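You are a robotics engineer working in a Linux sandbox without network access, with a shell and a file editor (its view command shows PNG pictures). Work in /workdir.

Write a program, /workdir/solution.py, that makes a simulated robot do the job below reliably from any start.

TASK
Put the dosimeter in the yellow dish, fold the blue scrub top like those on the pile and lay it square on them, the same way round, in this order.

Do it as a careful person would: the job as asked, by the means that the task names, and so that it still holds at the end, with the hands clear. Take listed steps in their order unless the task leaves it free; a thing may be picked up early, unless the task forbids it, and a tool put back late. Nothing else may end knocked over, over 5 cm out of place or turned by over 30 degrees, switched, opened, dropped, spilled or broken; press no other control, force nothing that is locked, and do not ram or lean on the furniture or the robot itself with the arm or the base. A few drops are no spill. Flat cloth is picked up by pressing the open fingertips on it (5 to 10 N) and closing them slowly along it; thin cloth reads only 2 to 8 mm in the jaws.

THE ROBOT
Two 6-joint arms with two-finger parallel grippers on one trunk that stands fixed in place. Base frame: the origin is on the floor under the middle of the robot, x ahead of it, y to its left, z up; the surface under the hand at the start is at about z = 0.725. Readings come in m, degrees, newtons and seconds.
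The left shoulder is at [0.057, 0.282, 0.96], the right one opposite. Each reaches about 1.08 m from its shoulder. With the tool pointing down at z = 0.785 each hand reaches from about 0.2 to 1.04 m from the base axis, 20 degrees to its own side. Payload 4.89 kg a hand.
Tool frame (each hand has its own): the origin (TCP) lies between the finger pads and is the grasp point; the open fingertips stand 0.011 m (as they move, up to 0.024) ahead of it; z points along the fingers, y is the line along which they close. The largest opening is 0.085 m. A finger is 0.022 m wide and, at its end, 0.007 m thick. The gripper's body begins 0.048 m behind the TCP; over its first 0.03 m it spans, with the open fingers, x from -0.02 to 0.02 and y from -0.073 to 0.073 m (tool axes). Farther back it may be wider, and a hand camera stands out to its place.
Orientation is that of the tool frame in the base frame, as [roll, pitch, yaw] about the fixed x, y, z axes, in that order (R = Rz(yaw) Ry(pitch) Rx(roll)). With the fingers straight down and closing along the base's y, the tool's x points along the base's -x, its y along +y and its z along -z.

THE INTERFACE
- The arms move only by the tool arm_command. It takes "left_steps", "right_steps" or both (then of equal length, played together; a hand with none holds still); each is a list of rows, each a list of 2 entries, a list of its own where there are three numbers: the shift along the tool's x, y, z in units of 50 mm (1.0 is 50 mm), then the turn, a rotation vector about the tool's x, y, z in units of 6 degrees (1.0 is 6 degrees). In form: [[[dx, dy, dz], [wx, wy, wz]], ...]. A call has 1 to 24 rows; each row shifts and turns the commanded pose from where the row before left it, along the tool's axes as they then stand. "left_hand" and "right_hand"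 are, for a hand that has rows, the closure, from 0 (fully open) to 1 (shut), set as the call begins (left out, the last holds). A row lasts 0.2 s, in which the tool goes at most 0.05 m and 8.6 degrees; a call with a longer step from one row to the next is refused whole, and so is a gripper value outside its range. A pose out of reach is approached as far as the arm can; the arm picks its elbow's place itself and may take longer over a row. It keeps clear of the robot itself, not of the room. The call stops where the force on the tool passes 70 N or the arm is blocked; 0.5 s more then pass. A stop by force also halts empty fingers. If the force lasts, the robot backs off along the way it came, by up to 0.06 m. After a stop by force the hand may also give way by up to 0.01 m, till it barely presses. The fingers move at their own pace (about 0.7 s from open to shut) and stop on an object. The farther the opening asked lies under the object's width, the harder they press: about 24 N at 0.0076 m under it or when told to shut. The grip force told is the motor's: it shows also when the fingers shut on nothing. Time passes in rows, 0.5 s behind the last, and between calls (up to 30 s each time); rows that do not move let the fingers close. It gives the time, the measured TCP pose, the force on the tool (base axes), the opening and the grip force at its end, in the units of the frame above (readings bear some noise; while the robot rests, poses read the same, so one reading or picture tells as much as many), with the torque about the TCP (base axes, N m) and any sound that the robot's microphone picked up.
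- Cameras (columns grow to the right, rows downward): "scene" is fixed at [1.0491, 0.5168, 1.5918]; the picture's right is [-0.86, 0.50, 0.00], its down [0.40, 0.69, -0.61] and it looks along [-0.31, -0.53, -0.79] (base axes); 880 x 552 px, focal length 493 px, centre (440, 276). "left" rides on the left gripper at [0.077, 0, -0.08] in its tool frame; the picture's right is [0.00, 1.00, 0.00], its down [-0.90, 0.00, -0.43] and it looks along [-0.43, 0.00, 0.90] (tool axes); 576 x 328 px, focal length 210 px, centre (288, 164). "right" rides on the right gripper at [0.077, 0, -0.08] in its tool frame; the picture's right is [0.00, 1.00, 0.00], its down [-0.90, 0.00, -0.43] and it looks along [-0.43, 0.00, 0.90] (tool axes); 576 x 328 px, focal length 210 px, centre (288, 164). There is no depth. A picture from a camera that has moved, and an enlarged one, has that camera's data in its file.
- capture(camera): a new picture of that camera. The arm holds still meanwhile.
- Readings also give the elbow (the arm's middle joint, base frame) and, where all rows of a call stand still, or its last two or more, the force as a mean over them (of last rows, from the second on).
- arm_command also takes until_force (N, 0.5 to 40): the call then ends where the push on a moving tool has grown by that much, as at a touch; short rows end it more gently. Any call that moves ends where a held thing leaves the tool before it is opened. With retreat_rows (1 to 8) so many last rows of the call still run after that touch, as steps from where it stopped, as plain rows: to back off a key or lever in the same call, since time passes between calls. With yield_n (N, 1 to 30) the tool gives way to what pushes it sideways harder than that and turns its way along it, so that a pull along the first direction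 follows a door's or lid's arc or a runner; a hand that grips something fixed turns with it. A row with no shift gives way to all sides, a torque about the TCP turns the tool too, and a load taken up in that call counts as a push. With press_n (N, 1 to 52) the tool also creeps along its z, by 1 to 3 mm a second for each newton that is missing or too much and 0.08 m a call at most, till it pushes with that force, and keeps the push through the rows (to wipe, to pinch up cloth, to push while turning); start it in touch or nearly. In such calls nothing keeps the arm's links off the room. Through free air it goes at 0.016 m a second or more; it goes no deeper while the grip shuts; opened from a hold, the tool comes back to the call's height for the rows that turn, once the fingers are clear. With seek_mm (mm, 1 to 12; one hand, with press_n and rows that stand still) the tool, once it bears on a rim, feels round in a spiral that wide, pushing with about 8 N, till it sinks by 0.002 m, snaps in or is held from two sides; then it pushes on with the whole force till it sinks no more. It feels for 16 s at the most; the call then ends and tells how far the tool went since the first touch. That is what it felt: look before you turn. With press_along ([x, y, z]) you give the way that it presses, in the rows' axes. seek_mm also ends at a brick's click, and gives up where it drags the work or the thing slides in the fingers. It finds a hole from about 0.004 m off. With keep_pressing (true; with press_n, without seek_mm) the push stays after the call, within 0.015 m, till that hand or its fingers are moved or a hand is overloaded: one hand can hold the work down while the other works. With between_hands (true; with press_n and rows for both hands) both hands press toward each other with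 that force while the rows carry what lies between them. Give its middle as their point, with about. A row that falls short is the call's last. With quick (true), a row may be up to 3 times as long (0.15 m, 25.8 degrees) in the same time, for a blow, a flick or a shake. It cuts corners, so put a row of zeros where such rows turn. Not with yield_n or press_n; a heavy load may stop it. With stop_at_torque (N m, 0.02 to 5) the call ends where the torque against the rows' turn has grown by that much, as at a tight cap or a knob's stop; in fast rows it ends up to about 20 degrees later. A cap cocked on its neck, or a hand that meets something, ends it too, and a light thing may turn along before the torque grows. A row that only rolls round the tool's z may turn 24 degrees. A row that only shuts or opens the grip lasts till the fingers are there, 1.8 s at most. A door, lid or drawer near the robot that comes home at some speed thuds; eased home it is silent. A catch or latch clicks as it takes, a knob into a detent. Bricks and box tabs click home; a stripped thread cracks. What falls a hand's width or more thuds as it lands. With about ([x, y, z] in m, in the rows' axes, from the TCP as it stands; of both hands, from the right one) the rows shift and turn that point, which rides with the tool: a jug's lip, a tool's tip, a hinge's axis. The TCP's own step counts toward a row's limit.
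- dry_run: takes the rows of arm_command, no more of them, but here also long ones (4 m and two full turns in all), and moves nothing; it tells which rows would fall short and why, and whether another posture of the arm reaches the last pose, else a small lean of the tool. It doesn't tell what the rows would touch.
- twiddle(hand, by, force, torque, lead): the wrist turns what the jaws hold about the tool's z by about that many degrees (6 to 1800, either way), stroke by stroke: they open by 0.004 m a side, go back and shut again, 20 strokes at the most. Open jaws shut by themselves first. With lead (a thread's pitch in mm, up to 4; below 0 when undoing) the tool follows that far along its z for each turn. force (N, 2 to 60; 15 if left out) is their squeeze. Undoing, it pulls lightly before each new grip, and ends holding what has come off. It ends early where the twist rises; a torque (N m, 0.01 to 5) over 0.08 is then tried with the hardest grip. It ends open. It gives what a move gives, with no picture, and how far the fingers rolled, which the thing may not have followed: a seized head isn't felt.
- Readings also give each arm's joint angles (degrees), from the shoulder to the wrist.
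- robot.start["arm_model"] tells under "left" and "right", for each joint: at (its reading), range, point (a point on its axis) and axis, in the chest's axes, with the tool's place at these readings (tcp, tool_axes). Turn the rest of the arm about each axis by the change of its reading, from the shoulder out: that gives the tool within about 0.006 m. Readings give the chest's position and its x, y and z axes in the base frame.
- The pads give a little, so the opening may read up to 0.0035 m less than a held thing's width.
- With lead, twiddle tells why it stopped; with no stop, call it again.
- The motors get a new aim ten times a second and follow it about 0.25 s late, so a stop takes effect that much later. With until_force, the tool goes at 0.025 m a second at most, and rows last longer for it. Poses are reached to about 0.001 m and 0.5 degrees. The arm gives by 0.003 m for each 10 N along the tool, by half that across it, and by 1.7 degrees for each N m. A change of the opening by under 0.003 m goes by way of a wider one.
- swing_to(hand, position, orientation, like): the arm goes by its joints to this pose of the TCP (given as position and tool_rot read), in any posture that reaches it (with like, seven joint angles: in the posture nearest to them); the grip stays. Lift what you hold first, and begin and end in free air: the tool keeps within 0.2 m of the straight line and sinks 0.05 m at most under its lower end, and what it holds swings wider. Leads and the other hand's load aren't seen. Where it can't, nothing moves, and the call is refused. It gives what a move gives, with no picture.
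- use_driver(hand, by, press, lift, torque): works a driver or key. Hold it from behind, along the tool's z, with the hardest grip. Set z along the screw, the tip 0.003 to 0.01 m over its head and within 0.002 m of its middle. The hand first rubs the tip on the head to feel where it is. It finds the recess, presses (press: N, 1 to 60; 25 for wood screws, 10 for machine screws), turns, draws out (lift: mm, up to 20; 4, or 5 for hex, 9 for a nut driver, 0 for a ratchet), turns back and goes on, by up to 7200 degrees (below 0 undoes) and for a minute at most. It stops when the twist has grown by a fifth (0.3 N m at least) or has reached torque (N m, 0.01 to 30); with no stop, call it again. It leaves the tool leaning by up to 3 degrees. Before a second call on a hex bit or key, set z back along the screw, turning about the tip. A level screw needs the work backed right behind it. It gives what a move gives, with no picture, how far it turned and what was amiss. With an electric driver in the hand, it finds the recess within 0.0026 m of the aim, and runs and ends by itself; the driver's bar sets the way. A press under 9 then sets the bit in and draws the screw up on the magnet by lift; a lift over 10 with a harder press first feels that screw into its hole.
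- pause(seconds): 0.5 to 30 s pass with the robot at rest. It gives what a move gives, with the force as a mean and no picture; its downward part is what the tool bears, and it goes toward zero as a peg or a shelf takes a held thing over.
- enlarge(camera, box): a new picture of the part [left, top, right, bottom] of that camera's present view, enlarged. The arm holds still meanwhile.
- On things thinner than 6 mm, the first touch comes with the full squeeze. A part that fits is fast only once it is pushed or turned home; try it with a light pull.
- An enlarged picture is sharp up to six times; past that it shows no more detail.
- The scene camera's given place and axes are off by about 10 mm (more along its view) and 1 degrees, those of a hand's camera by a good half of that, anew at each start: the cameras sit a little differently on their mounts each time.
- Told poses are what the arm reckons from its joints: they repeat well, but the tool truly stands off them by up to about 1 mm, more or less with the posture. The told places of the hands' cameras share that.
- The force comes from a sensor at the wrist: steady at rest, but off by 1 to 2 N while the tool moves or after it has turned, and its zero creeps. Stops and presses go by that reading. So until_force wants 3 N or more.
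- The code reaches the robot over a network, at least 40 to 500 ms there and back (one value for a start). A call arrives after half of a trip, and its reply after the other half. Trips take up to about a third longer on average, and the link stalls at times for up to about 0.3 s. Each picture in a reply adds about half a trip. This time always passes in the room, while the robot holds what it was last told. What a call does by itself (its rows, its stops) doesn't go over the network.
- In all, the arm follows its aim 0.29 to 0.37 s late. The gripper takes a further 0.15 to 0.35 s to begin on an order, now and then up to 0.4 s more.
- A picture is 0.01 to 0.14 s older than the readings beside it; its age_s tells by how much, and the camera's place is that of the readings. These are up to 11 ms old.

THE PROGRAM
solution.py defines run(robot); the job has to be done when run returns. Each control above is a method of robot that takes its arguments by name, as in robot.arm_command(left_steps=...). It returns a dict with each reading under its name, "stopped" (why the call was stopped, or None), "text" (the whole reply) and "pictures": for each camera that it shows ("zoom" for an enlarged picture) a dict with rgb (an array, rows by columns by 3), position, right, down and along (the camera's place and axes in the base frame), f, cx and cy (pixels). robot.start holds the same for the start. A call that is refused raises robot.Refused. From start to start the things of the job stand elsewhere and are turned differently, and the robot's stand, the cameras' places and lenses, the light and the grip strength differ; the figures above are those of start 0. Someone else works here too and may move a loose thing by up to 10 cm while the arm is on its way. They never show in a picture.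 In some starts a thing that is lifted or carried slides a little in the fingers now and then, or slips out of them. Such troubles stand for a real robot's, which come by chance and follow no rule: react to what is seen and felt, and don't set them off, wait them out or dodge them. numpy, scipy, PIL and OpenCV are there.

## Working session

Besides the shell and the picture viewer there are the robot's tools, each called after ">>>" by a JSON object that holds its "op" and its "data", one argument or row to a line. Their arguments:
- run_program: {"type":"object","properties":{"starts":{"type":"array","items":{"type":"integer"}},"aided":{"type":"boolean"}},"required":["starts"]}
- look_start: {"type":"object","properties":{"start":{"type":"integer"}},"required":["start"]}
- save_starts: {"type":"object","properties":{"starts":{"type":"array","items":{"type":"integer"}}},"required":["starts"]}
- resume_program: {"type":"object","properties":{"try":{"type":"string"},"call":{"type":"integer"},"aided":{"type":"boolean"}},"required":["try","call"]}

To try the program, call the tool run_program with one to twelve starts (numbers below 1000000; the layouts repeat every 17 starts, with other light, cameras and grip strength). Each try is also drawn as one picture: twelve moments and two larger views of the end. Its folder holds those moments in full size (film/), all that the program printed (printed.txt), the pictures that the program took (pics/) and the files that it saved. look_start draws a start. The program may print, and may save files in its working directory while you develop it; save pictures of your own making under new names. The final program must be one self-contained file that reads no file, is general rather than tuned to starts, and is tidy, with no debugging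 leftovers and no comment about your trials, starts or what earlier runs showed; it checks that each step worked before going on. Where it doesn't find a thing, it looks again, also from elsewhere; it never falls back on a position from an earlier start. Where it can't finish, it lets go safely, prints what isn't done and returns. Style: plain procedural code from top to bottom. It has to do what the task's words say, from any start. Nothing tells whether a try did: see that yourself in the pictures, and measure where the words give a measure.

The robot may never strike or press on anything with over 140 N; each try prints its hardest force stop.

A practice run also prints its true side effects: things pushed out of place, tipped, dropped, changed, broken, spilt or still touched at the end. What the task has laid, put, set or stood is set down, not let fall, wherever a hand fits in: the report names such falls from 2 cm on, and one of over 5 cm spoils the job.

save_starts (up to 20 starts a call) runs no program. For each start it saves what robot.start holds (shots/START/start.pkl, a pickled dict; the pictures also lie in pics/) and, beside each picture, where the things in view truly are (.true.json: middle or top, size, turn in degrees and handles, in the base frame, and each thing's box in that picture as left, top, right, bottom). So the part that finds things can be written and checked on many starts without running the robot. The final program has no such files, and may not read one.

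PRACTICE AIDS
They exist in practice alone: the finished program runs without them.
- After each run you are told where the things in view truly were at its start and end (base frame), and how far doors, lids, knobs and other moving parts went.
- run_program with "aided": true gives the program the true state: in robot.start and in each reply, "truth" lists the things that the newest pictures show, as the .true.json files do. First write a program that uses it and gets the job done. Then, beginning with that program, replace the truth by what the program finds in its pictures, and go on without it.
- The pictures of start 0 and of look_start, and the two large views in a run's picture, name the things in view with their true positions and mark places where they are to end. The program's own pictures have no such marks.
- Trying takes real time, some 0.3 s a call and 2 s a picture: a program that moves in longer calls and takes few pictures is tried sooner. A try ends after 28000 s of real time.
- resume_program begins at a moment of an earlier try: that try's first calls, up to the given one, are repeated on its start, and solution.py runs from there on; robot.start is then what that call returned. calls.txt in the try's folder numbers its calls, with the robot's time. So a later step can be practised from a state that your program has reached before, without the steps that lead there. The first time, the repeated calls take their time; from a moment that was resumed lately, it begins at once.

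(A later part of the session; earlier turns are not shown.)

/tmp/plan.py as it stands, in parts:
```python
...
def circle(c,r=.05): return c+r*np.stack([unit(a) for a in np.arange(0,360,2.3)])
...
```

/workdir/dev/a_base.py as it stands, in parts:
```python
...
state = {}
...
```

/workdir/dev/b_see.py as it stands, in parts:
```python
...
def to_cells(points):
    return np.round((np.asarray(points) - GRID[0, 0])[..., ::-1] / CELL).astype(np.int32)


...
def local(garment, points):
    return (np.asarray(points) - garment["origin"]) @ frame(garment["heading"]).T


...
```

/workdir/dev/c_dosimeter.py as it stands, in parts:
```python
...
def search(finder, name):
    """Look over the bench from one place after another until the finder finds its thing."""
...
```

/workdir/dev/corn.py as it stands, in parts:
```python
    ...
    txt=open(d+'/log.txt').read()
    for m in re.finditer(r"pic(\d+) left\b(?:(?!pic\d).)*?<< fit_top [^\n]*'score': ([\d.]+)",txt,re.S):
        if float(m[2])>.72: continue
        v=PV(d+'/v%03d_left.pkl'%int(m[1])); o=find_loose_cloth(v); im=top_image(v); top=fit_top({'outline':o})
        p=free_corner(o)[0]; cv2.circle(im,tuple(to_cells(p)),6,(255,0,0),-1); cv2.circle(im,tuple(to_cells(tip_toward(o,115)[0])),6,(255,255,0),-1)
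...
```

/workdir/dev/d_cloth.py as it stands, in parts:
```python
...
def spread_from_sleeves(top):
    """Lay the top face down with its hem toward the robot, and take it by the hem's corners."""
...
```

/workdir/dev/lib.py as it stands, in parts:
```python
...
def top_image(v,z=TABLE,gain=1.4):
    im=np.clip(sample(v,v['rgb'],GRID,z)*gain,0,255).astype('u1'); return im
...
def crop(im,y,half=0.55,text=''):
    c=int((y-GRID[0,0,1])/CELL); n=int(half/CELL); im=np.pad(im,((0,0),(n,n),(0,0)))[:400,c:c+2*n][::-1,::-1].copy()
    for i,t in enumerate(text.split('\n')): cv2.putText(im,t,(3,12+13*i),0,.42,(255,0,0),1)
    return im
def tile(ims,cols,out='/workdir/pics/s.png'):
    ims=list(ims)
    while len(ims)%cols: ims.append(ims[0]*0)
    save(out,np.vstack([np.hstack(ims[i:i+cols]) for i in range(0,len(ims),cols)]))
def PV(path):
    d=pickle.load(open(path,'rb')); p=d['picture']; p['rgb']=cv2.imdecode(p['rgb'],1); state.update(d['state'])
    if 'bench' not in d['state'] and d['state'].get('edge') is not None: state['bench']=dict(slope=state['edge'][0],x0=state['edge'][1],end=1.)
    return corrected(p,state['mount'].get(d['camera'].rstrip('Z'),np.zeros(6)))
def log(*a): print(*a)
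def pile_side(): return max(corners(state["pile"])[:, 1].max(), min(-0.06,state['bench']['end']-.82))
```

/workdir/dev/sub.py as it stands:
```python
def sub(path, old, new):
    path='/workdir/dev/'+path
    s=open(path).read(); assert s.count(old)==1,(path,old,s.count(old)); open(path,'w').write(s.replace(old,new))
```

View /workdir/pics/s.png

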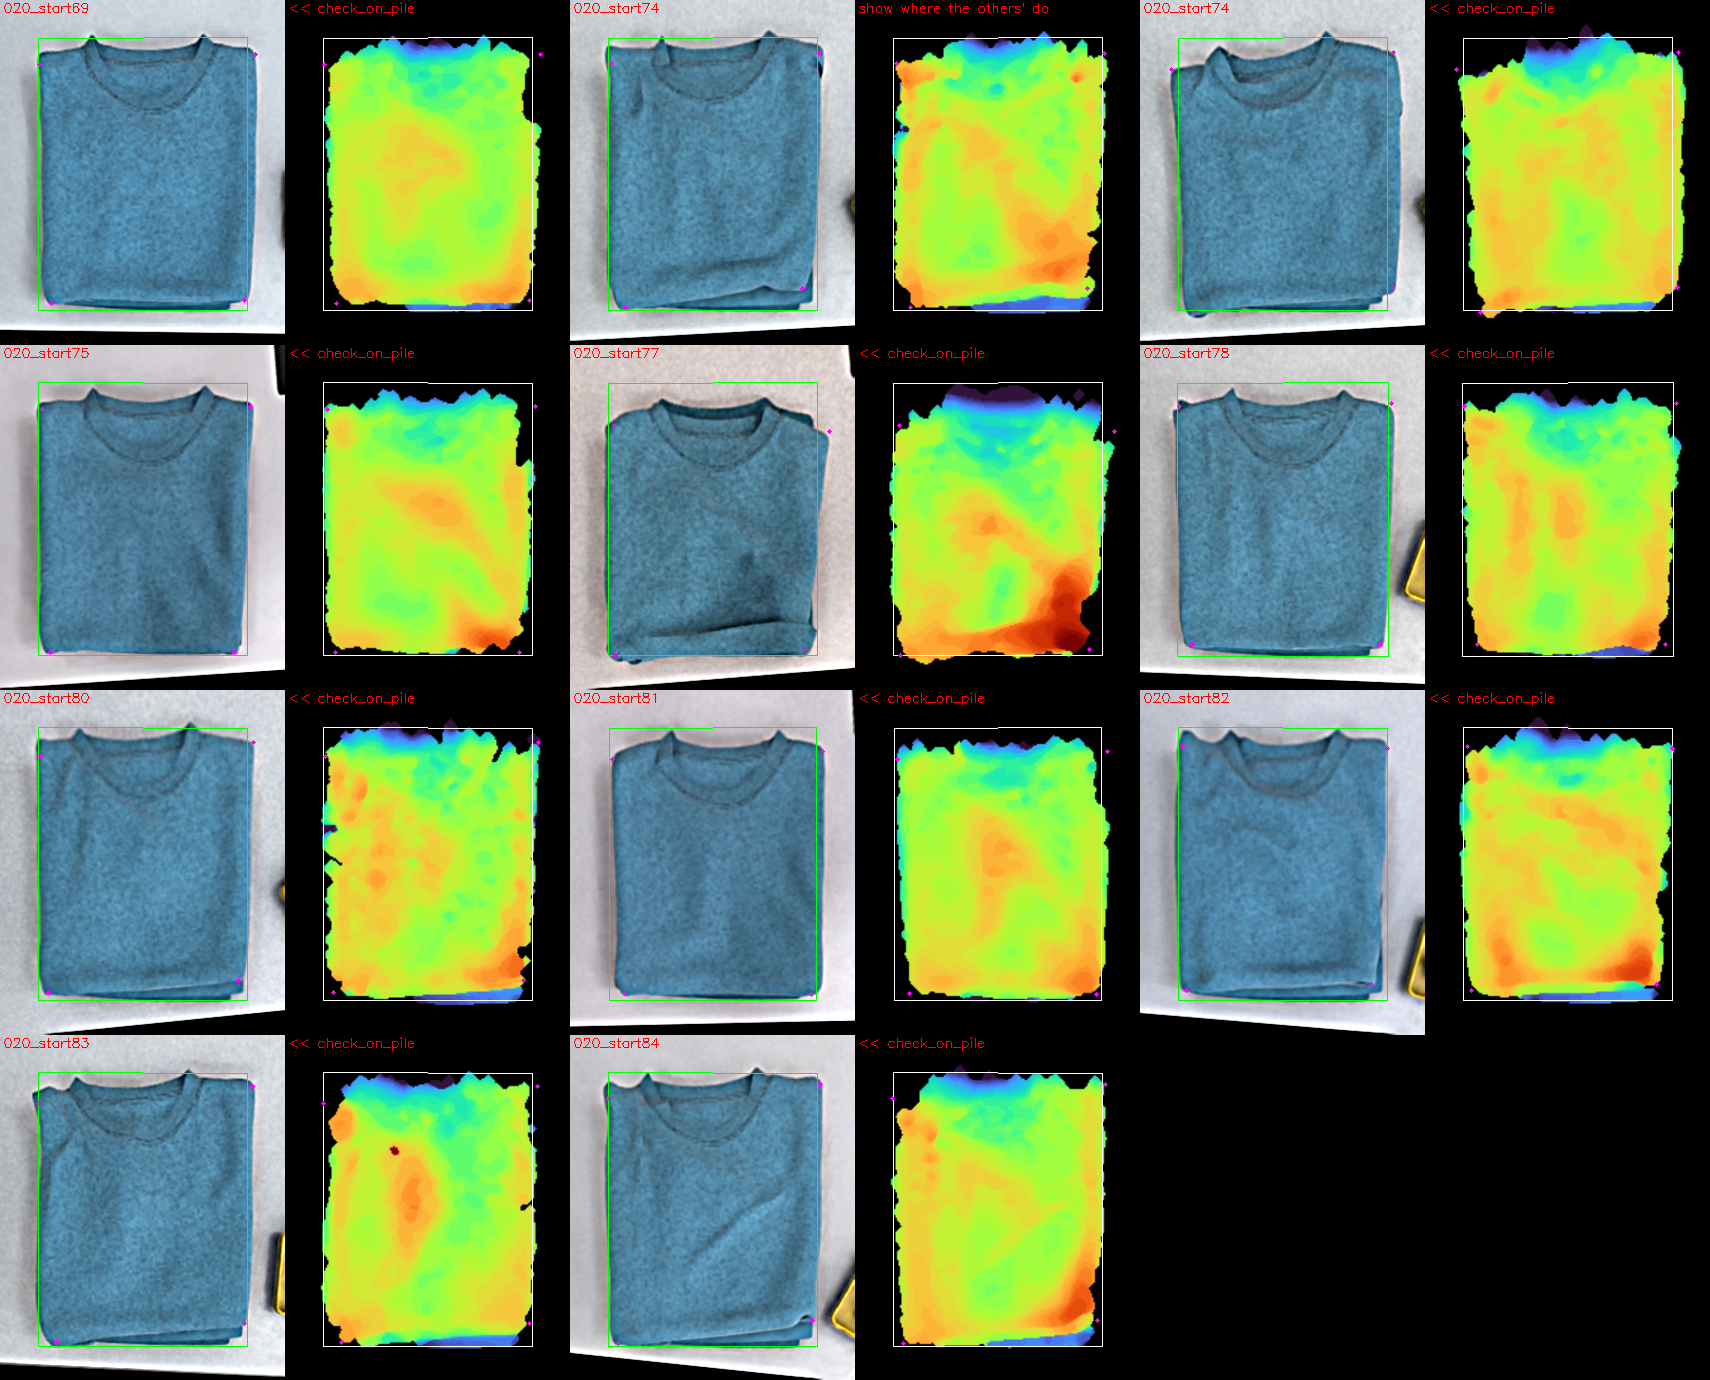

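```bash
cd /workdir/dev; python3 - <<'E'
from sub import sub
sub('hm.py',"""re.finditer(r'\\] << lay_on_pile',txt):
    seg=txt[m.end():]; ns=re.findall(r'pic(\\d+) rightZ',seg)[:3]""","""re.finditer(r'\\] << pat_smooth',txt):
    seg=txt[m.end():]; ns=re.findall(r'pic(\\d+) rightZ',txt[:m.end()])[-3:]""")
E
cd ..; python3 dev/hm.py 6 runs/020_start*
```

```text
020_start69 L[-1.  -0.8 -1.4] R[-1.2  0.  -0.2] near[-0.9 -0.9 -0.7] neck[-0.9 -0.9] top3.5 TRUE out[-0.2  1.  -0.2 -1.7] z0.799 << check_on_pile
020_start74 L[ 0.  -0.2 -0.6] R[ 0.  -0.4 -1.6] near[-0.8 -1.2 -1.8] neck[-0.6 -2.4] top3.5 TRUE out[-2.4  0.3  0.8 -2.4] z0.803 show where the others' do
020_start74 L[ 0.6 -0.8 -1.6] R[1.2 1.4 0.6] near[ 0.9 -0.5 -1.3] neck[ 0.6 -1.6] top3.3 TRUE out[ 0.6  0.7  0.8 -2.3] z0.803 << check_on_pile
020_start75 L[-0.5 -0.1 -0.5] R[-1.7 -0.1 -1.9] near[-1.1 -0.5 -1.1] neck[-0.6 -0. ] top3.5 TRUE out[ 0.4 -0.5 -1.6 -1.6] z0.798 << check_on_pile
020_start77 L[-1.7  0.3 -0.7] R[ 0.9  0.1 -0.9] near[ 1.1  0.1 -0.3] neck[-0.6  0.9] top3.7 TRUE out[ 1.7 -0.8 -0.9 -1.4] z0.806 << check_on_pile
020_start78 L[-0.2 -0.6 -1.6] R[-0.4 -0.4 -0.8] near[-0.8 -0.2 -0.8] neck[-0.9  0.4] top3.5 TRUE out[-0.8  0.4 -0.3 -2. ] z0.802 << check_on_pile
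020_start80 L[-1.3 -0.3 -0.7] R[ 0.7  0.3 -0.9] near[-0.8 -1.  -1.6] neck[ 0.  -0.9] top3.5 TRUE out[ 0.8 -0.3 -1.3 -0.7] z0.804 << check_on_pile
020_start81 L[-0.6 -0.8 -2. ] R[-1.   0.8  0.2] near[-0.9 -0.3 -0.1] neck[-1.  0.] top3.1 TRUE out[ 0.   0.8 -0.4 -2. ] z0.797 << check_on_pile
020_start82 L[-0.6  0.  -1. ] R[-0.4 -1.2 -1.2] near[-0.7 -1.1 -1.5] neck[-1.2 -1.4] top3.5 TRUE out[-1.7  0.  -0.5 -0.8] z0.803 << check_on_pile
020_start83 L[-0.6 -0.4 -0.6] R[-0.6  0.  -1. ] near[-2.3 -1.1 -1.7] neck[ 0.6 -1.2] top3.5 TRUE out[-0.5  0.8  0.1 -2.4] z0.804 << check_on_pile
020_start84 L[-0.4 -0.2 -1.2] R[ 0.   0.  -1.2] near[-0.4 -0.8 -1.8] neck[ 1.1 -1.5] top3.5 TRUE out[-0.8  0.3  0.1 -1.4] z0.802 << check_on_pile
```

View /workdir/pics/s.png

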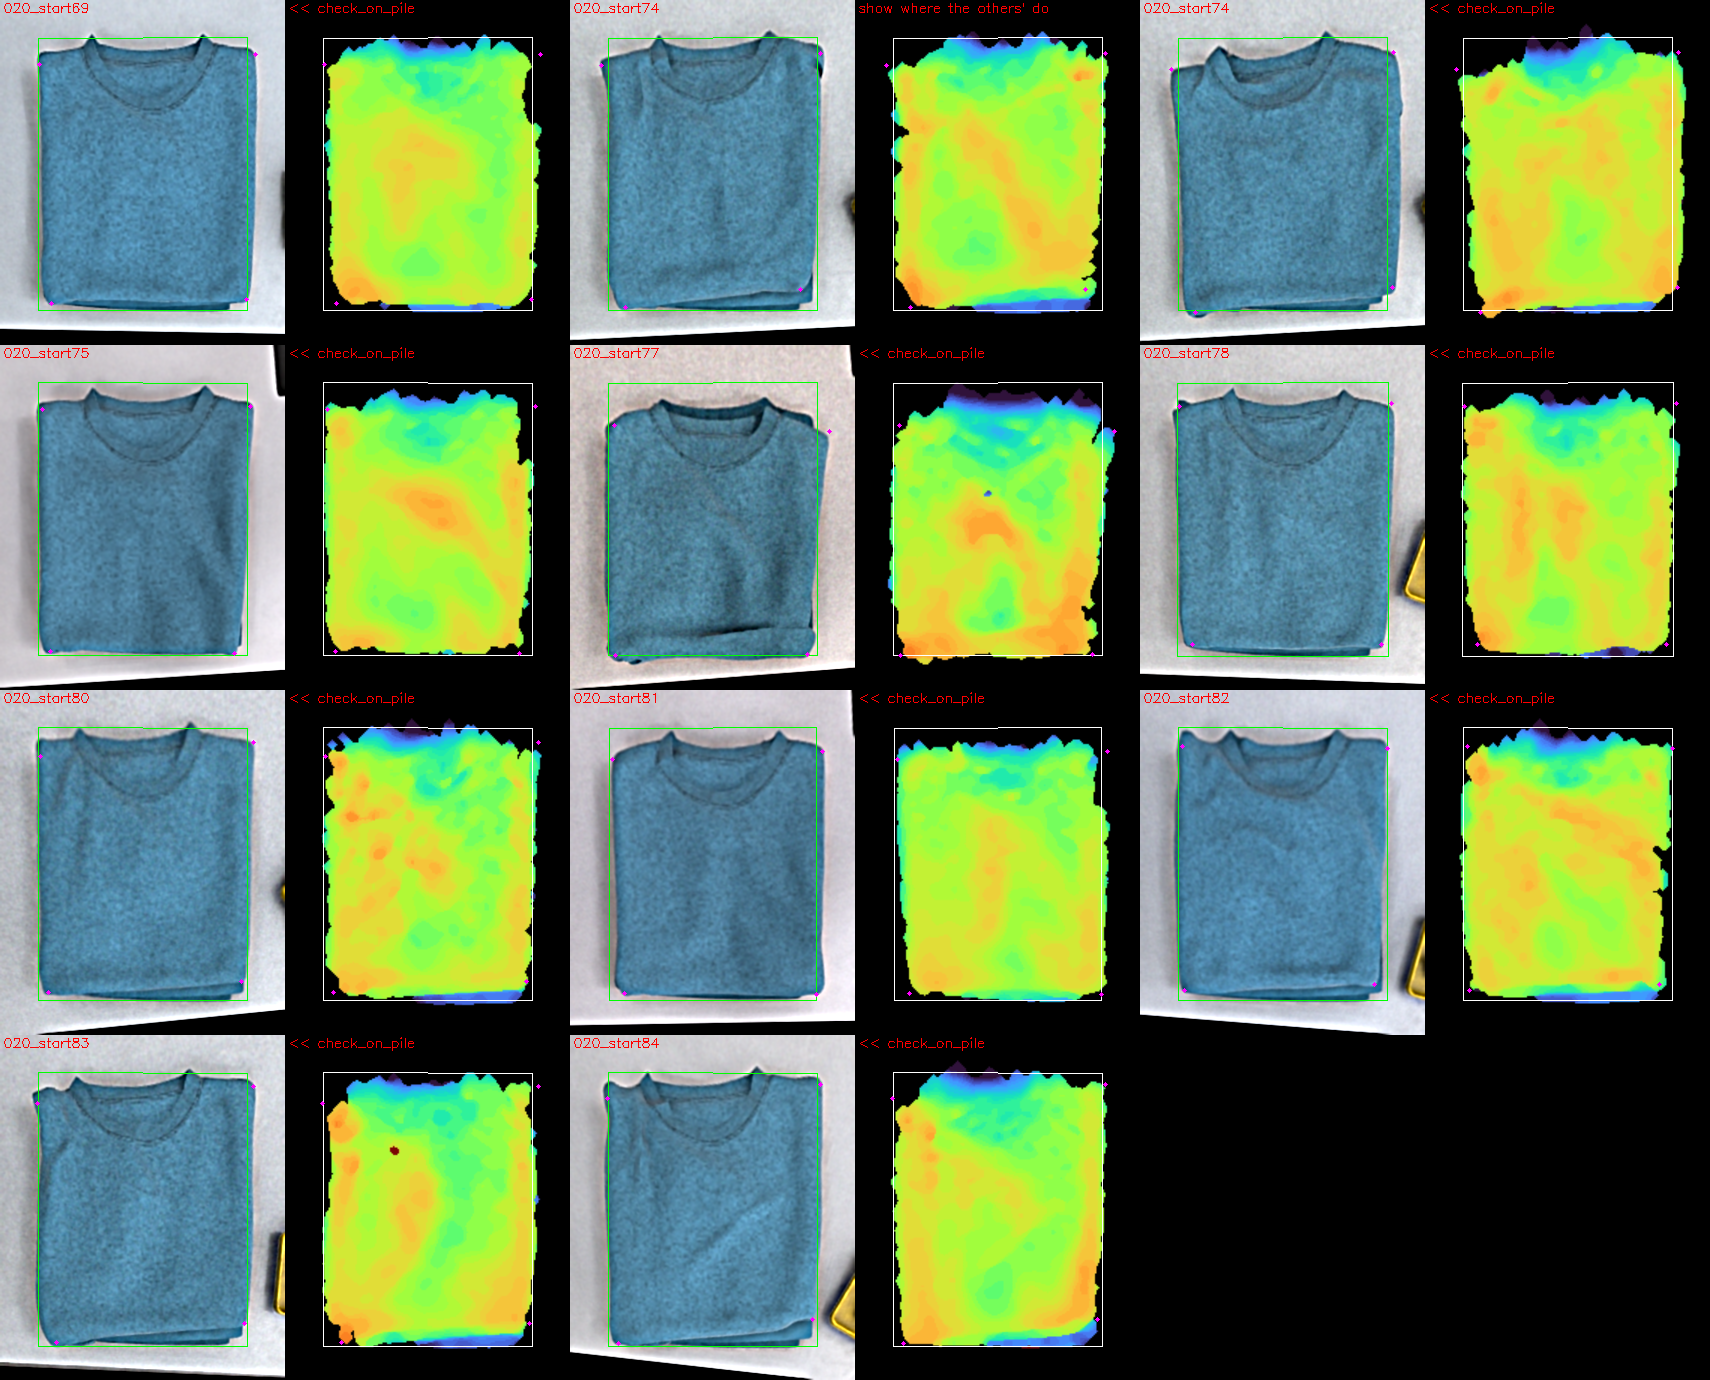

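```bash
cd /workdir; cat > dev/tc.py <<'E'
"""tc.py rundirs: true corners of the laid top in the frame of the pile's true top garment"""
exec(open('/workdir/dev/lib.py').read())
import re
np.set_printoptions(precision=1,suppress=True,linewidth=200)
first=True
for d in sys.argv[1:]:
  txt=open(d+'/log.txt').read()
  for m in re.finditer(r'\] << lay_on_pile None',txt):
    ns=re.findall(r'pic(\d+) rightZ',txt[m.end():])[:3]
    PV(d+'/v%03d_rightZ.pkl'%int(ns[-1])); pile=state['pile']; T=state['truth']
    if first: print({k:v for k,v in T.items() if 'scrub' in k}); first=False
    l=txt[:m.end()].rsplit('>> lay_on_pile',1)[1]
    L=float(re.search(r"'length': ([\d.]+)",l)[1]); h=re.search(r"'heading': (-?[\d.]+)",l)[1]
    last=re.findall(r'call\d+ .*? l (\[.*?\]) .*? r (\[.*?\])',l)[-2]
    q=local(pile,np.array(T['blue scrub top']['corners'])[:,:2]); q=q[np.lexsort((q[:,0],q[:,1]>.2))]
    q=np.column_stack([np.abs(q[:,0])-pile['width']/2,q[:,1]-[0,0,pile['length'],pile['length']]])*100
    print(d[5:],'L%.3f pl%.3f h%.0f'%(L,pile['length'],float(h)),'farR',q[0],'farL',q[1],'nearR',q[2],'nearL',q[3],'neck',local(pile,T['blue scrub top']['neck'][:2])*100,eval(last[0])[3:])
E
python3 dev/tc.py runs/020_start* runs/019_start*
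```

```text
{'blue scrub top': {'name': 'blue scrub top', 'centre': [0.842, -0.209, 0.776], 'corners': [[0.686, -0.344, 0.778], [1.013, -0.348, 0.771], [0.992, -0.061, 0.782], [0.674, -0.086, 0.792]], 'top_z': 0.802, 'own_corners': [[0.983, -0.171, 0.766], [0.995, -0.238, 0.766], [0.899, -0.143, 0.765], [0.884, -0.239, 0.774]], 'lies_open': 0.28, 'neck': [1.022, -0.204, 0.766]}, 'folded blue scrub top': {'name': 'folded blue scrub top', 'centre': [0.854, -0.203, 0.754], 'size': [0.286, 0.372, 0.02], 'yaw': -88.0, 'tilt': 0, 'foot_top_z': [0.745, 0.764]}}
020_start69 L0.368 pl0.363 h176 farR [1.  2.3] farL [-0.2  3.5] nearR [-0.4 -1.4] nearL [-1.7 -1. ] neck [-0.6  0.9] [2, -45, 17]
020_start74 L0.370 pl0.364 h178 farR [0.2 2.1] farL [-0.5  3.4] nearR [-2.1 -3. ] nearL [-2.4 -0.5] neck [0.  0.6] [-2, -45, 17]
020_start74 L0.388 pl0.363 h178 farR [0.7 2. ] farL [0.8 4.2] nearR [ 0.6 -3. ] nearL [-2.3  0.3] neck [1.3 1.6] [-2, -45, 17]
020_start75 L0.371 pl0.363 h181 farR [0.4 3.1] farL [-0.5  3.6] nearR [-1.6 -0.4] nearL [-1.6 -0.4] neck [-0.9  2.1] [-2, -45, 12]
020_start77 L0.386 pl0.363 h178 farR [1.7 6.5] farL [-0.8  5.7] nearR [-1.7 -0.7] nearL [-0.9  0.1] neck [0.2 4.1] [-4, -45, 8]
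020_start78 L0.358 pl0.364 h171 farR [0.4 2.7] farL [-0.3  3.1] nearR [-1.  -1.5] nearL [-2.  -1.6] neck [-0.4  2.5] [3, -45, 26]
020_start80 L0.370 pl0.364 h175 farR [0.8 2. ] farL [-0.3  3.7] nearR [-1.2 -2.7] nearL [-1.3 -1.1] neck [1.2 1. ] [-4, -45, 20]
020_start81 L0.364 pl0.363 h181 farR [0.8 3.1] farL [-0.4  4.2] nearR [-0.7 -0.8] nearL [-2.1 -0.9] neck [-1.3  2.1] [8, -54, 17]
020_start82 L0.373 pl0.363 h171 farR [0.  2.7] farL [-0.5  2.5] nearR [-2.2 -2.1] nearL [-1.1 -1.4] neck [0.3 1.4] [4, -45, 31]
020_start83 L0.370 pl0.365 h176 farR [0.7 1.8] farL [-0.  4.] nearR [-0.5 -3.1] nearL [-2.4 -0.5] neck [1.2 1.2] [3, -45, 31]
020_start84 L0.378 pl0.364 h171 farR [0.3 1.6] farL [0.1 3.4] nearR [-0.8 -3.4] nearL [-1.4 -0.3] neck [1.6 0.8] [5, -45, 33]
019_start51 L0.364 pl0.362 h179 farR [1.6 4.4] farL [-0.5  3.9] nearR [1.8 1.2] nearL [-1.2 -0.9] neck [-1.9  2.8] [8, -49, 113]
019_start51 L0.362 pl0.363 h177 farR [0.6 3.6] farL [-0.7  4.3] nearR [-1.2  0.8] nearL [-1.7 -1.3] neck [-3.4  3.4] [7, -49, 16]
019_start52 L0.361 pl0.364 h176 farR [1.2 1.8] farL [-0.6  3.7] nearR [ 0.6 -2.3] nearL [-1.6 -1.6] neck [0.7 0.6] [1, -45, 19]
019_start53 L0.374 pl0.362 h174 farR [1.1 3.7] farL [-0.6  3.9] nearR [ 0.  -0.9] nearL [-1.7  0.1] neck [-0.3  2.4] [3, -45, 19]
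019_start54 L0.366 pl0.363 h181 farR [0.5 1.4] farL [0.1 3.6] nearR [ 0. -3.] nearL [-1.5 -1.3] neck [-1.   1.1] [-1, -45, 15]
019_start55 L0.374 pl0.364 h177 farR [0.4 2.3] farL [0.2 4.4] nearR [-1.3 -1.8] nearL [-1.  -0.9] neck [1.2 1.3] [-1, -45, 19]
019_start56 L0.364 pl0.366 h177 farR [0.5 1.5] farL [0.1 3.9] nearR [ 0.2 -3.3] nearL [-1.5 -1.6] neck [-0.3  1.3] [-2, -45, 15]
019_start58 L0.362 pl0.364 h181 farR [0.9 4.5] farL [-1.   4.2] nearR [-2.1 -1.3] nearL [-1.8 -1.5] neck [-1.7  2.9] [6, -54, 15]
019_start58 L0.343 pl0.363 h180 farR [-0.7  4. ] farL [-2.8  2.5] nearR [-2.7 -0.5] nearL [-1.1 -1.9] neck [-2.9  3.6] [9, -54, 15]
019_start59 L0.367 pl0.362 h181 farR [0.3 1.7] farL [-0.1  3.7] nearR [-0.8 -2.3] nearL [-1.5 -1.3] neck [0.5 1.3] [1, -45, 21]
019_start60 L0.373 pl0.364 h181 farR [0.6 3.7] farL [0.7 3.2] nearR [-2.4 -2.7] nearL [-1.2 -0.9] neck [-1.1  1.6] [-4, -45, 13]
019_start60 L0.383 pl0.364 h181 farR [1.3 3.7] farL [-0.5  3.5] nearR [-1.7 -1.5] nearL [-1.9  0.1] neck [-0.7  2.3] [-4, -45, 14]
019_start61 L0.382 pl0.362 h170 farR [1.6 7.1] farL [-1.6  3.7] nearR [-0.6  1.9] nearL [-1.6  0.5] neck [-1.4  3.3] [17, -56, 112]
019_start65 L0.367 pl0.364 h171 farR [0.2 6.9] farL [0.4 3.6] nearR [-1.6  1.9] nearL [-0.6 -1.5] neck [-1.   3.6] [28, -43, 113]
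```

```bash
cd /workdir; grep -A22 ">> lay_on_pile" runs/020_start77/log.txt | cut -c1-210 | grep -v peek; cat dev/lays.py | head -20
```

```text
[ 364.5  4460] >> lay_on_pile {'outline': '..', 'hand': 'left', 'origin': array([0.574, 0.207]), 'heading': 178.261, 'length': 0.386} {'origin': array([0.96 , 0.205]), 'heading': 178.261, 'width': 0.46}
[ 364.5  4460] >> pinch {'left': [array([0.93, 0.06]), 268.261], 'right': [array([0.687, 0.059]), 268.261]} 0.06 [0, -15, 15, 22, 30] 190 0.727
[ 369.2  4465] call176 11r 4.7s l [0.898, 0.068, 0.878, 12, 3, -167] F[-7.8, -0.1, 4.4] g0.0603 r [0.657, 0.04, 0.876, 12, 0, -1] F[0.2, 0.0, 2.0] g0.0603 {'quick': True} 
[ 371.3  4478] call177 6r 2.1s l [0.925, 0.058, 0.75, 12, 2, -167] F[-8.5, -0.1, 9.2] g0.0603 r [0.683, 0.059, 0.75, 12, -1, -2] F[-0.1, -1.1, 8.9] g0.0609  
[ 373.7  4512] call178 2r 2.4s l [0.925, 0.058, 0.755, 12, 3, -167] F[-7.3, 0.1, 7.4] g0.0293 r [0.682, 0.059, 0.754, 12, -1, -2] F[2.3, -0.3, 8.4] g0.0304 {'press_n': 7.0} 
[ 376.2  4562] call179 2r 2.5s l [0.924, 0.058, 0.756, 12, 3, -167] F[-8.5, -0.7, 6.1] g0.0067 r [0.682, 0.059, 0.755, 12, 0, -2] F[-0.2, -0.7, 7.9] g0.0061 {'press_n': 7.0} 
[ 377.4  4600] call180 2r 1.2s l [0.924, 0.06, 0.773, 12, 3, -167] F[-8.1, -0.7, 3.4] g0.0067 r [0.681, 0.058, 0.772, 12, -1, -2] F[1.0, 0.2, 1.6] g0.0061  
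[ 377.4  4600] << pinch None
[ 384.2  4702] call181 24r 6.8s l [0.84, 0.208, 1.296, 23, -6, -91] F[-7.6, -0.7, 2.9] g0.0052 r [0.789, -0.024, 1.299, 27, 15, 48] F[-0.4, 0.6, 0.5] g0.0055  
[ 389.0  4767] call182 20r 4.8s l [0.746, -0.101, 1.314, 38, -29, 7] F[2.9, -5.1, 1.0] g0.0043 r [0.974, -0.138, 1.313, 51, 16, 147] F[-2.7, -1.5, -0.6] g0.0052  
[ 389.0  4771] pic183 scene ([[1.036, -0.142, 1.245], [1.026, -0.167, 0.943], [0.952, -0.191, 0.847], [0.941, -0.109, 1.136]], [1.041, -0.198, 1.212], 0.09, 1.334)
[ 394.0  4833] call184 17r 5.0s l [0.712, -0.421, 1.074, 41, -52, 7] F[4.8, -7.3, 2.3] g0.0041 r [0.957, -0.463, 1.084, 18, -1, 145] F[-1.8, -0.2, -0.6] g0.0052  
[ 394.0  4836] pic185 scene ([[0.997, -0.458, 0.995], [0.994, -0.343, 0.771], [0.95, -0.261, 0.768], [0.901, -0.432, 0.891]], [1.017, -0.5, 0.965], 0.17, 1.096)
[ 399.3  4916] call186 15r 5.3s l [0.751, -0.161, 0.803, -4, -45, 8] F[5.6, -5.2, 0.3] g0.0035 r [0.983, -0.194, 0.809, 17, -16, 147] F[-0.5, -2.2, -0.3] g0.0052  
[ 399.3  4921] pic187 scene ([[1.019, -0.272, 0.766], [0.993, -0.341, 0.765], [0.951, -0.259, 0.765], [0.922, -0.298, 0.785]], [1.047, -0.315, 0.767], 0.26, 0.83)
[ 402.9  4968] call188 9r 3.6s l [0.739, -0.122, 0.932, -4, -45, 8] F[5.6, -3.5, -0.7] g0.0348 r [0.955, -0.188, 0.946, 17, -16, 147] F[-0.5, -0.9, -0.6] g0.0351  
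[ 402.9  4968] << lay_on_pile None
[ 402.9  4968] >> pat_smooth
[ 406.9  4973] call189 11r 4.0s l [0.421, 0.42, 1.088, 0, 0, 0] F[-0.4, -0.1, 0.5] g0.0853 r [0.825, -0.313, 1.158, 0, 1, 0] F[0.8, -0.2, 1.7] g0.0847 {'quick': True} 
[ 406.9  4974] pic190 right ([[1.019, -0.273, 0.766], [0.993, -0.342, 0.765], [0.951, -0.259, 0.765], [0.921, -0.3, 0.786]], [1.047, -0.316, 0.766], 0.27, 0.827)
"""lays.py rundirs: scene views at the three peeks of the first lay"""
exec(open('/workdir/dev/lib.py').read())
import re
ims=[]
for d in sys.argv[1:]:
    txt=open(d+'/log.txt').read(); m=re.search(r'>> lay_on_pile.*?<< lay_on_pile',txt,re.S)
    for n,z in zip(re.findall(r'pic(\d+) scene',m[0]),(.33,.15,.05)):
        v=PV(d+'/v%03d_scene.pkl'%int(n)); c=to_pixels(v,middle_of(state['pile'])+[0,.15*(z>.3),z]); s=200 if z>.3 else 150
        im=cv2.resize(cv2.getRectSubPix(v['rgb'],(s,s),tuple(c)),(280,280),interpolation=cv2.INTER_CUBIC).astype('f4')
        im=np.clip((im+1.0*(im-cv2.GaussianBlur(im,(0,0),6)))*1.35,0,255).astype('u1'); cv2.putText(im,d[-2:],(3,12),0,.5,(255,0,0),1); ims.append(im)
tile(ims,6)
```

```bash
cd /workdir; cat > dev/hf.py <<'E'
"""hf.py cols rundirs: hem lay and half-folded views"""
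exec(open('/workdir/dev/lib.py').read())
import re
from numpy import array
ims=[]
for d in sys.argv[2:]:
    txt=open(d+'/log.txt').read()
    for m in re.finditer(r'>> spread_from_sleeves.*?(<< measure_folded|TROUBLE)',txt,re.S):
        ns=[re.findall(r'pic(\d+) left\b',txt[:m.start()])[-1]]+re.findall(r'pic(\d+) left\b',m[0])
        for n in ns+[None]*(4-len(ns)):
            if n is None: ims.append(ims[0]*0); continue
            v=PV(d+'/v%03d_left.pkl'%int(n)); im=top_image(v).astype('f4'); im=np.clip(im+1.2*(im-cv2.GaussianBlur(im,(0,0),5)),0,255).astype('u1')
            t=state.get('truth',{}).get('blue scrub top')
            if t:
                for k,p in enumerate(t['own_corners']+[t['neck']]): cv2.circle(im,tuple(to_cells(p[:2])),3,[(255,0,0),(255,128,0),(0,255,0),(0,128,0),(255,0,255)][k],-1)
            ims.append(crop(im,pile_side()+.34,.42)[40:370].copy()); cv2.putText(ims[-1],d[-2:]+'#'+n,(3,12),0,.5,(255,0,0),1)
        print(d,[x[:150] for x in re.findall(r'<< (?:far_edge|find_neckline) (.*)',m[0])])
tile(ims,int(sys.argv[1]))
E
python3 dev/hf.py 4 runs/020_start{77,68,80} | sed "s/'outline': '..', 'hand': 'left', //; s/array//g"
```

```text
runs/020_start77 ["{'origin': ([1.005, 0.205]), 'heading': 175.511, 'width': 0.426}", "{'origin': ([0.96 , 0.205]), 'heading': 178.261, 'width': 0.46}", "{'origin': ([0.574, 0.207]), 'heading': 178.261}"]
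runs/020_start68 ["{'origin': ([1.033, 0.209]), 'heading': 165.0, 'width': 0.467}", "{'origin': ([1.022, 0.22 ]), 'heading': 178.248, 'width': 0.482}", "{'origin': ([0.618, 0.234]), 'heading': 178.248}"]
runs/020_start80 ["{'origin': ([0.996, 0.32 ]), 'heading': 170.173, 'width': 0.463}", "{'origin': ([0.969, 0.345]), 'heading': 174.469, 'width': 0.495}", 'None']
runs/020_start80 ["{'origin': ([0.976, 0.334]), 'heading': 169.347, 'width': 0.463}", "{'origin': ([0.97, 0.34]), 'heading': 174.579, 'width': 0.488}", "{'origin': ([0.603, 0.391]), 'heading': 174.579}"]
```

View /workdir/pics/s.png

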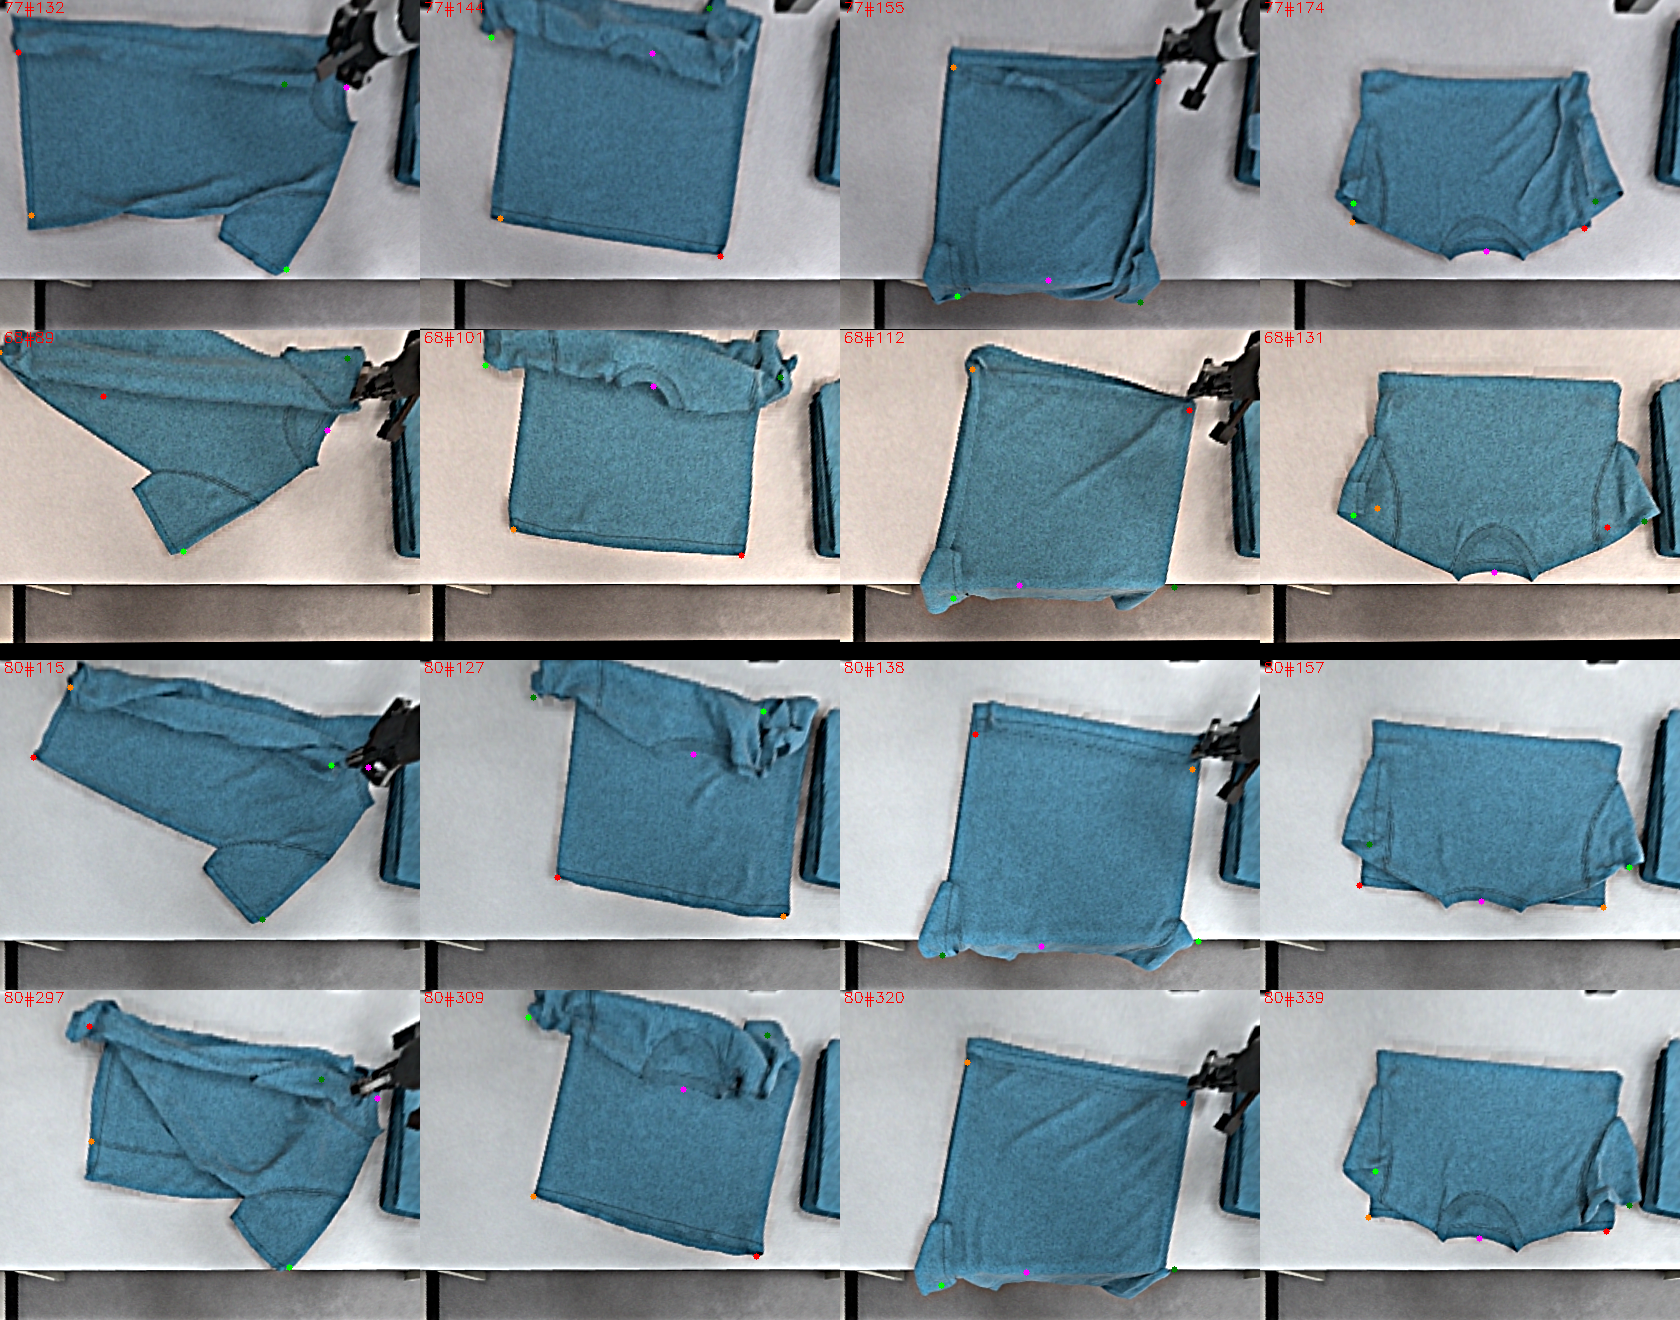

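```bash
cd /workdir; cat dev/opens.py; python3 dev/opens.py 7,0,55 runs/020_start{69,79}
```

```text
"""opens.py cols,skip_opens,percent rundir...: views during open_out"""
s=open('/workdir/dev/tops.py').read()
s=s.replace("for k,m in list(enumerate(ms))[skip:]:\n","for k,m in list(enumerate(ms)):\n        ev=re.findall(r'>> (open_out|spread_from_sleeves)',txt[:m.start()])\n        if ev[-1]!='open_out' or ev.count('open_out')<=skip or k==len(ms)-1: continue\n").replace(" and cols<6","").replace("d.split('/')[-1].replace('_start','.')","d[-2:]")
exec(s)
```

View /workdir/pics/s.png

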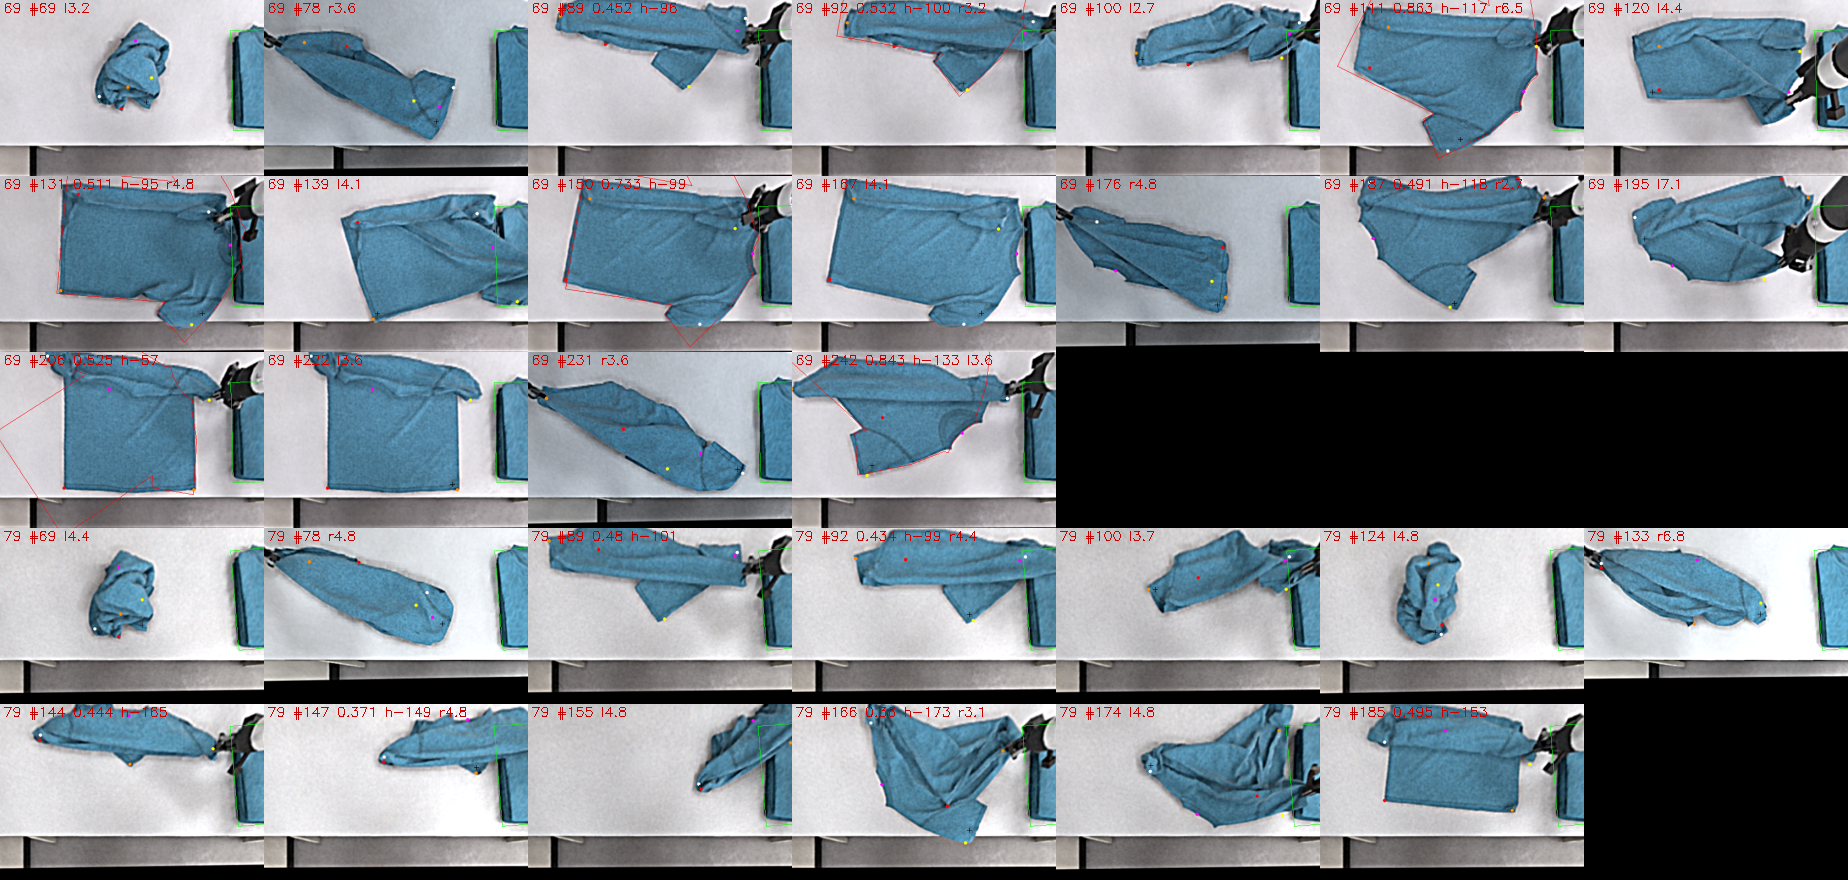

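```bash
cd /workdir; python3 dev/opens.py 7,0,55 runs/020_start{68,80,77}
```

```text
(no output)
```

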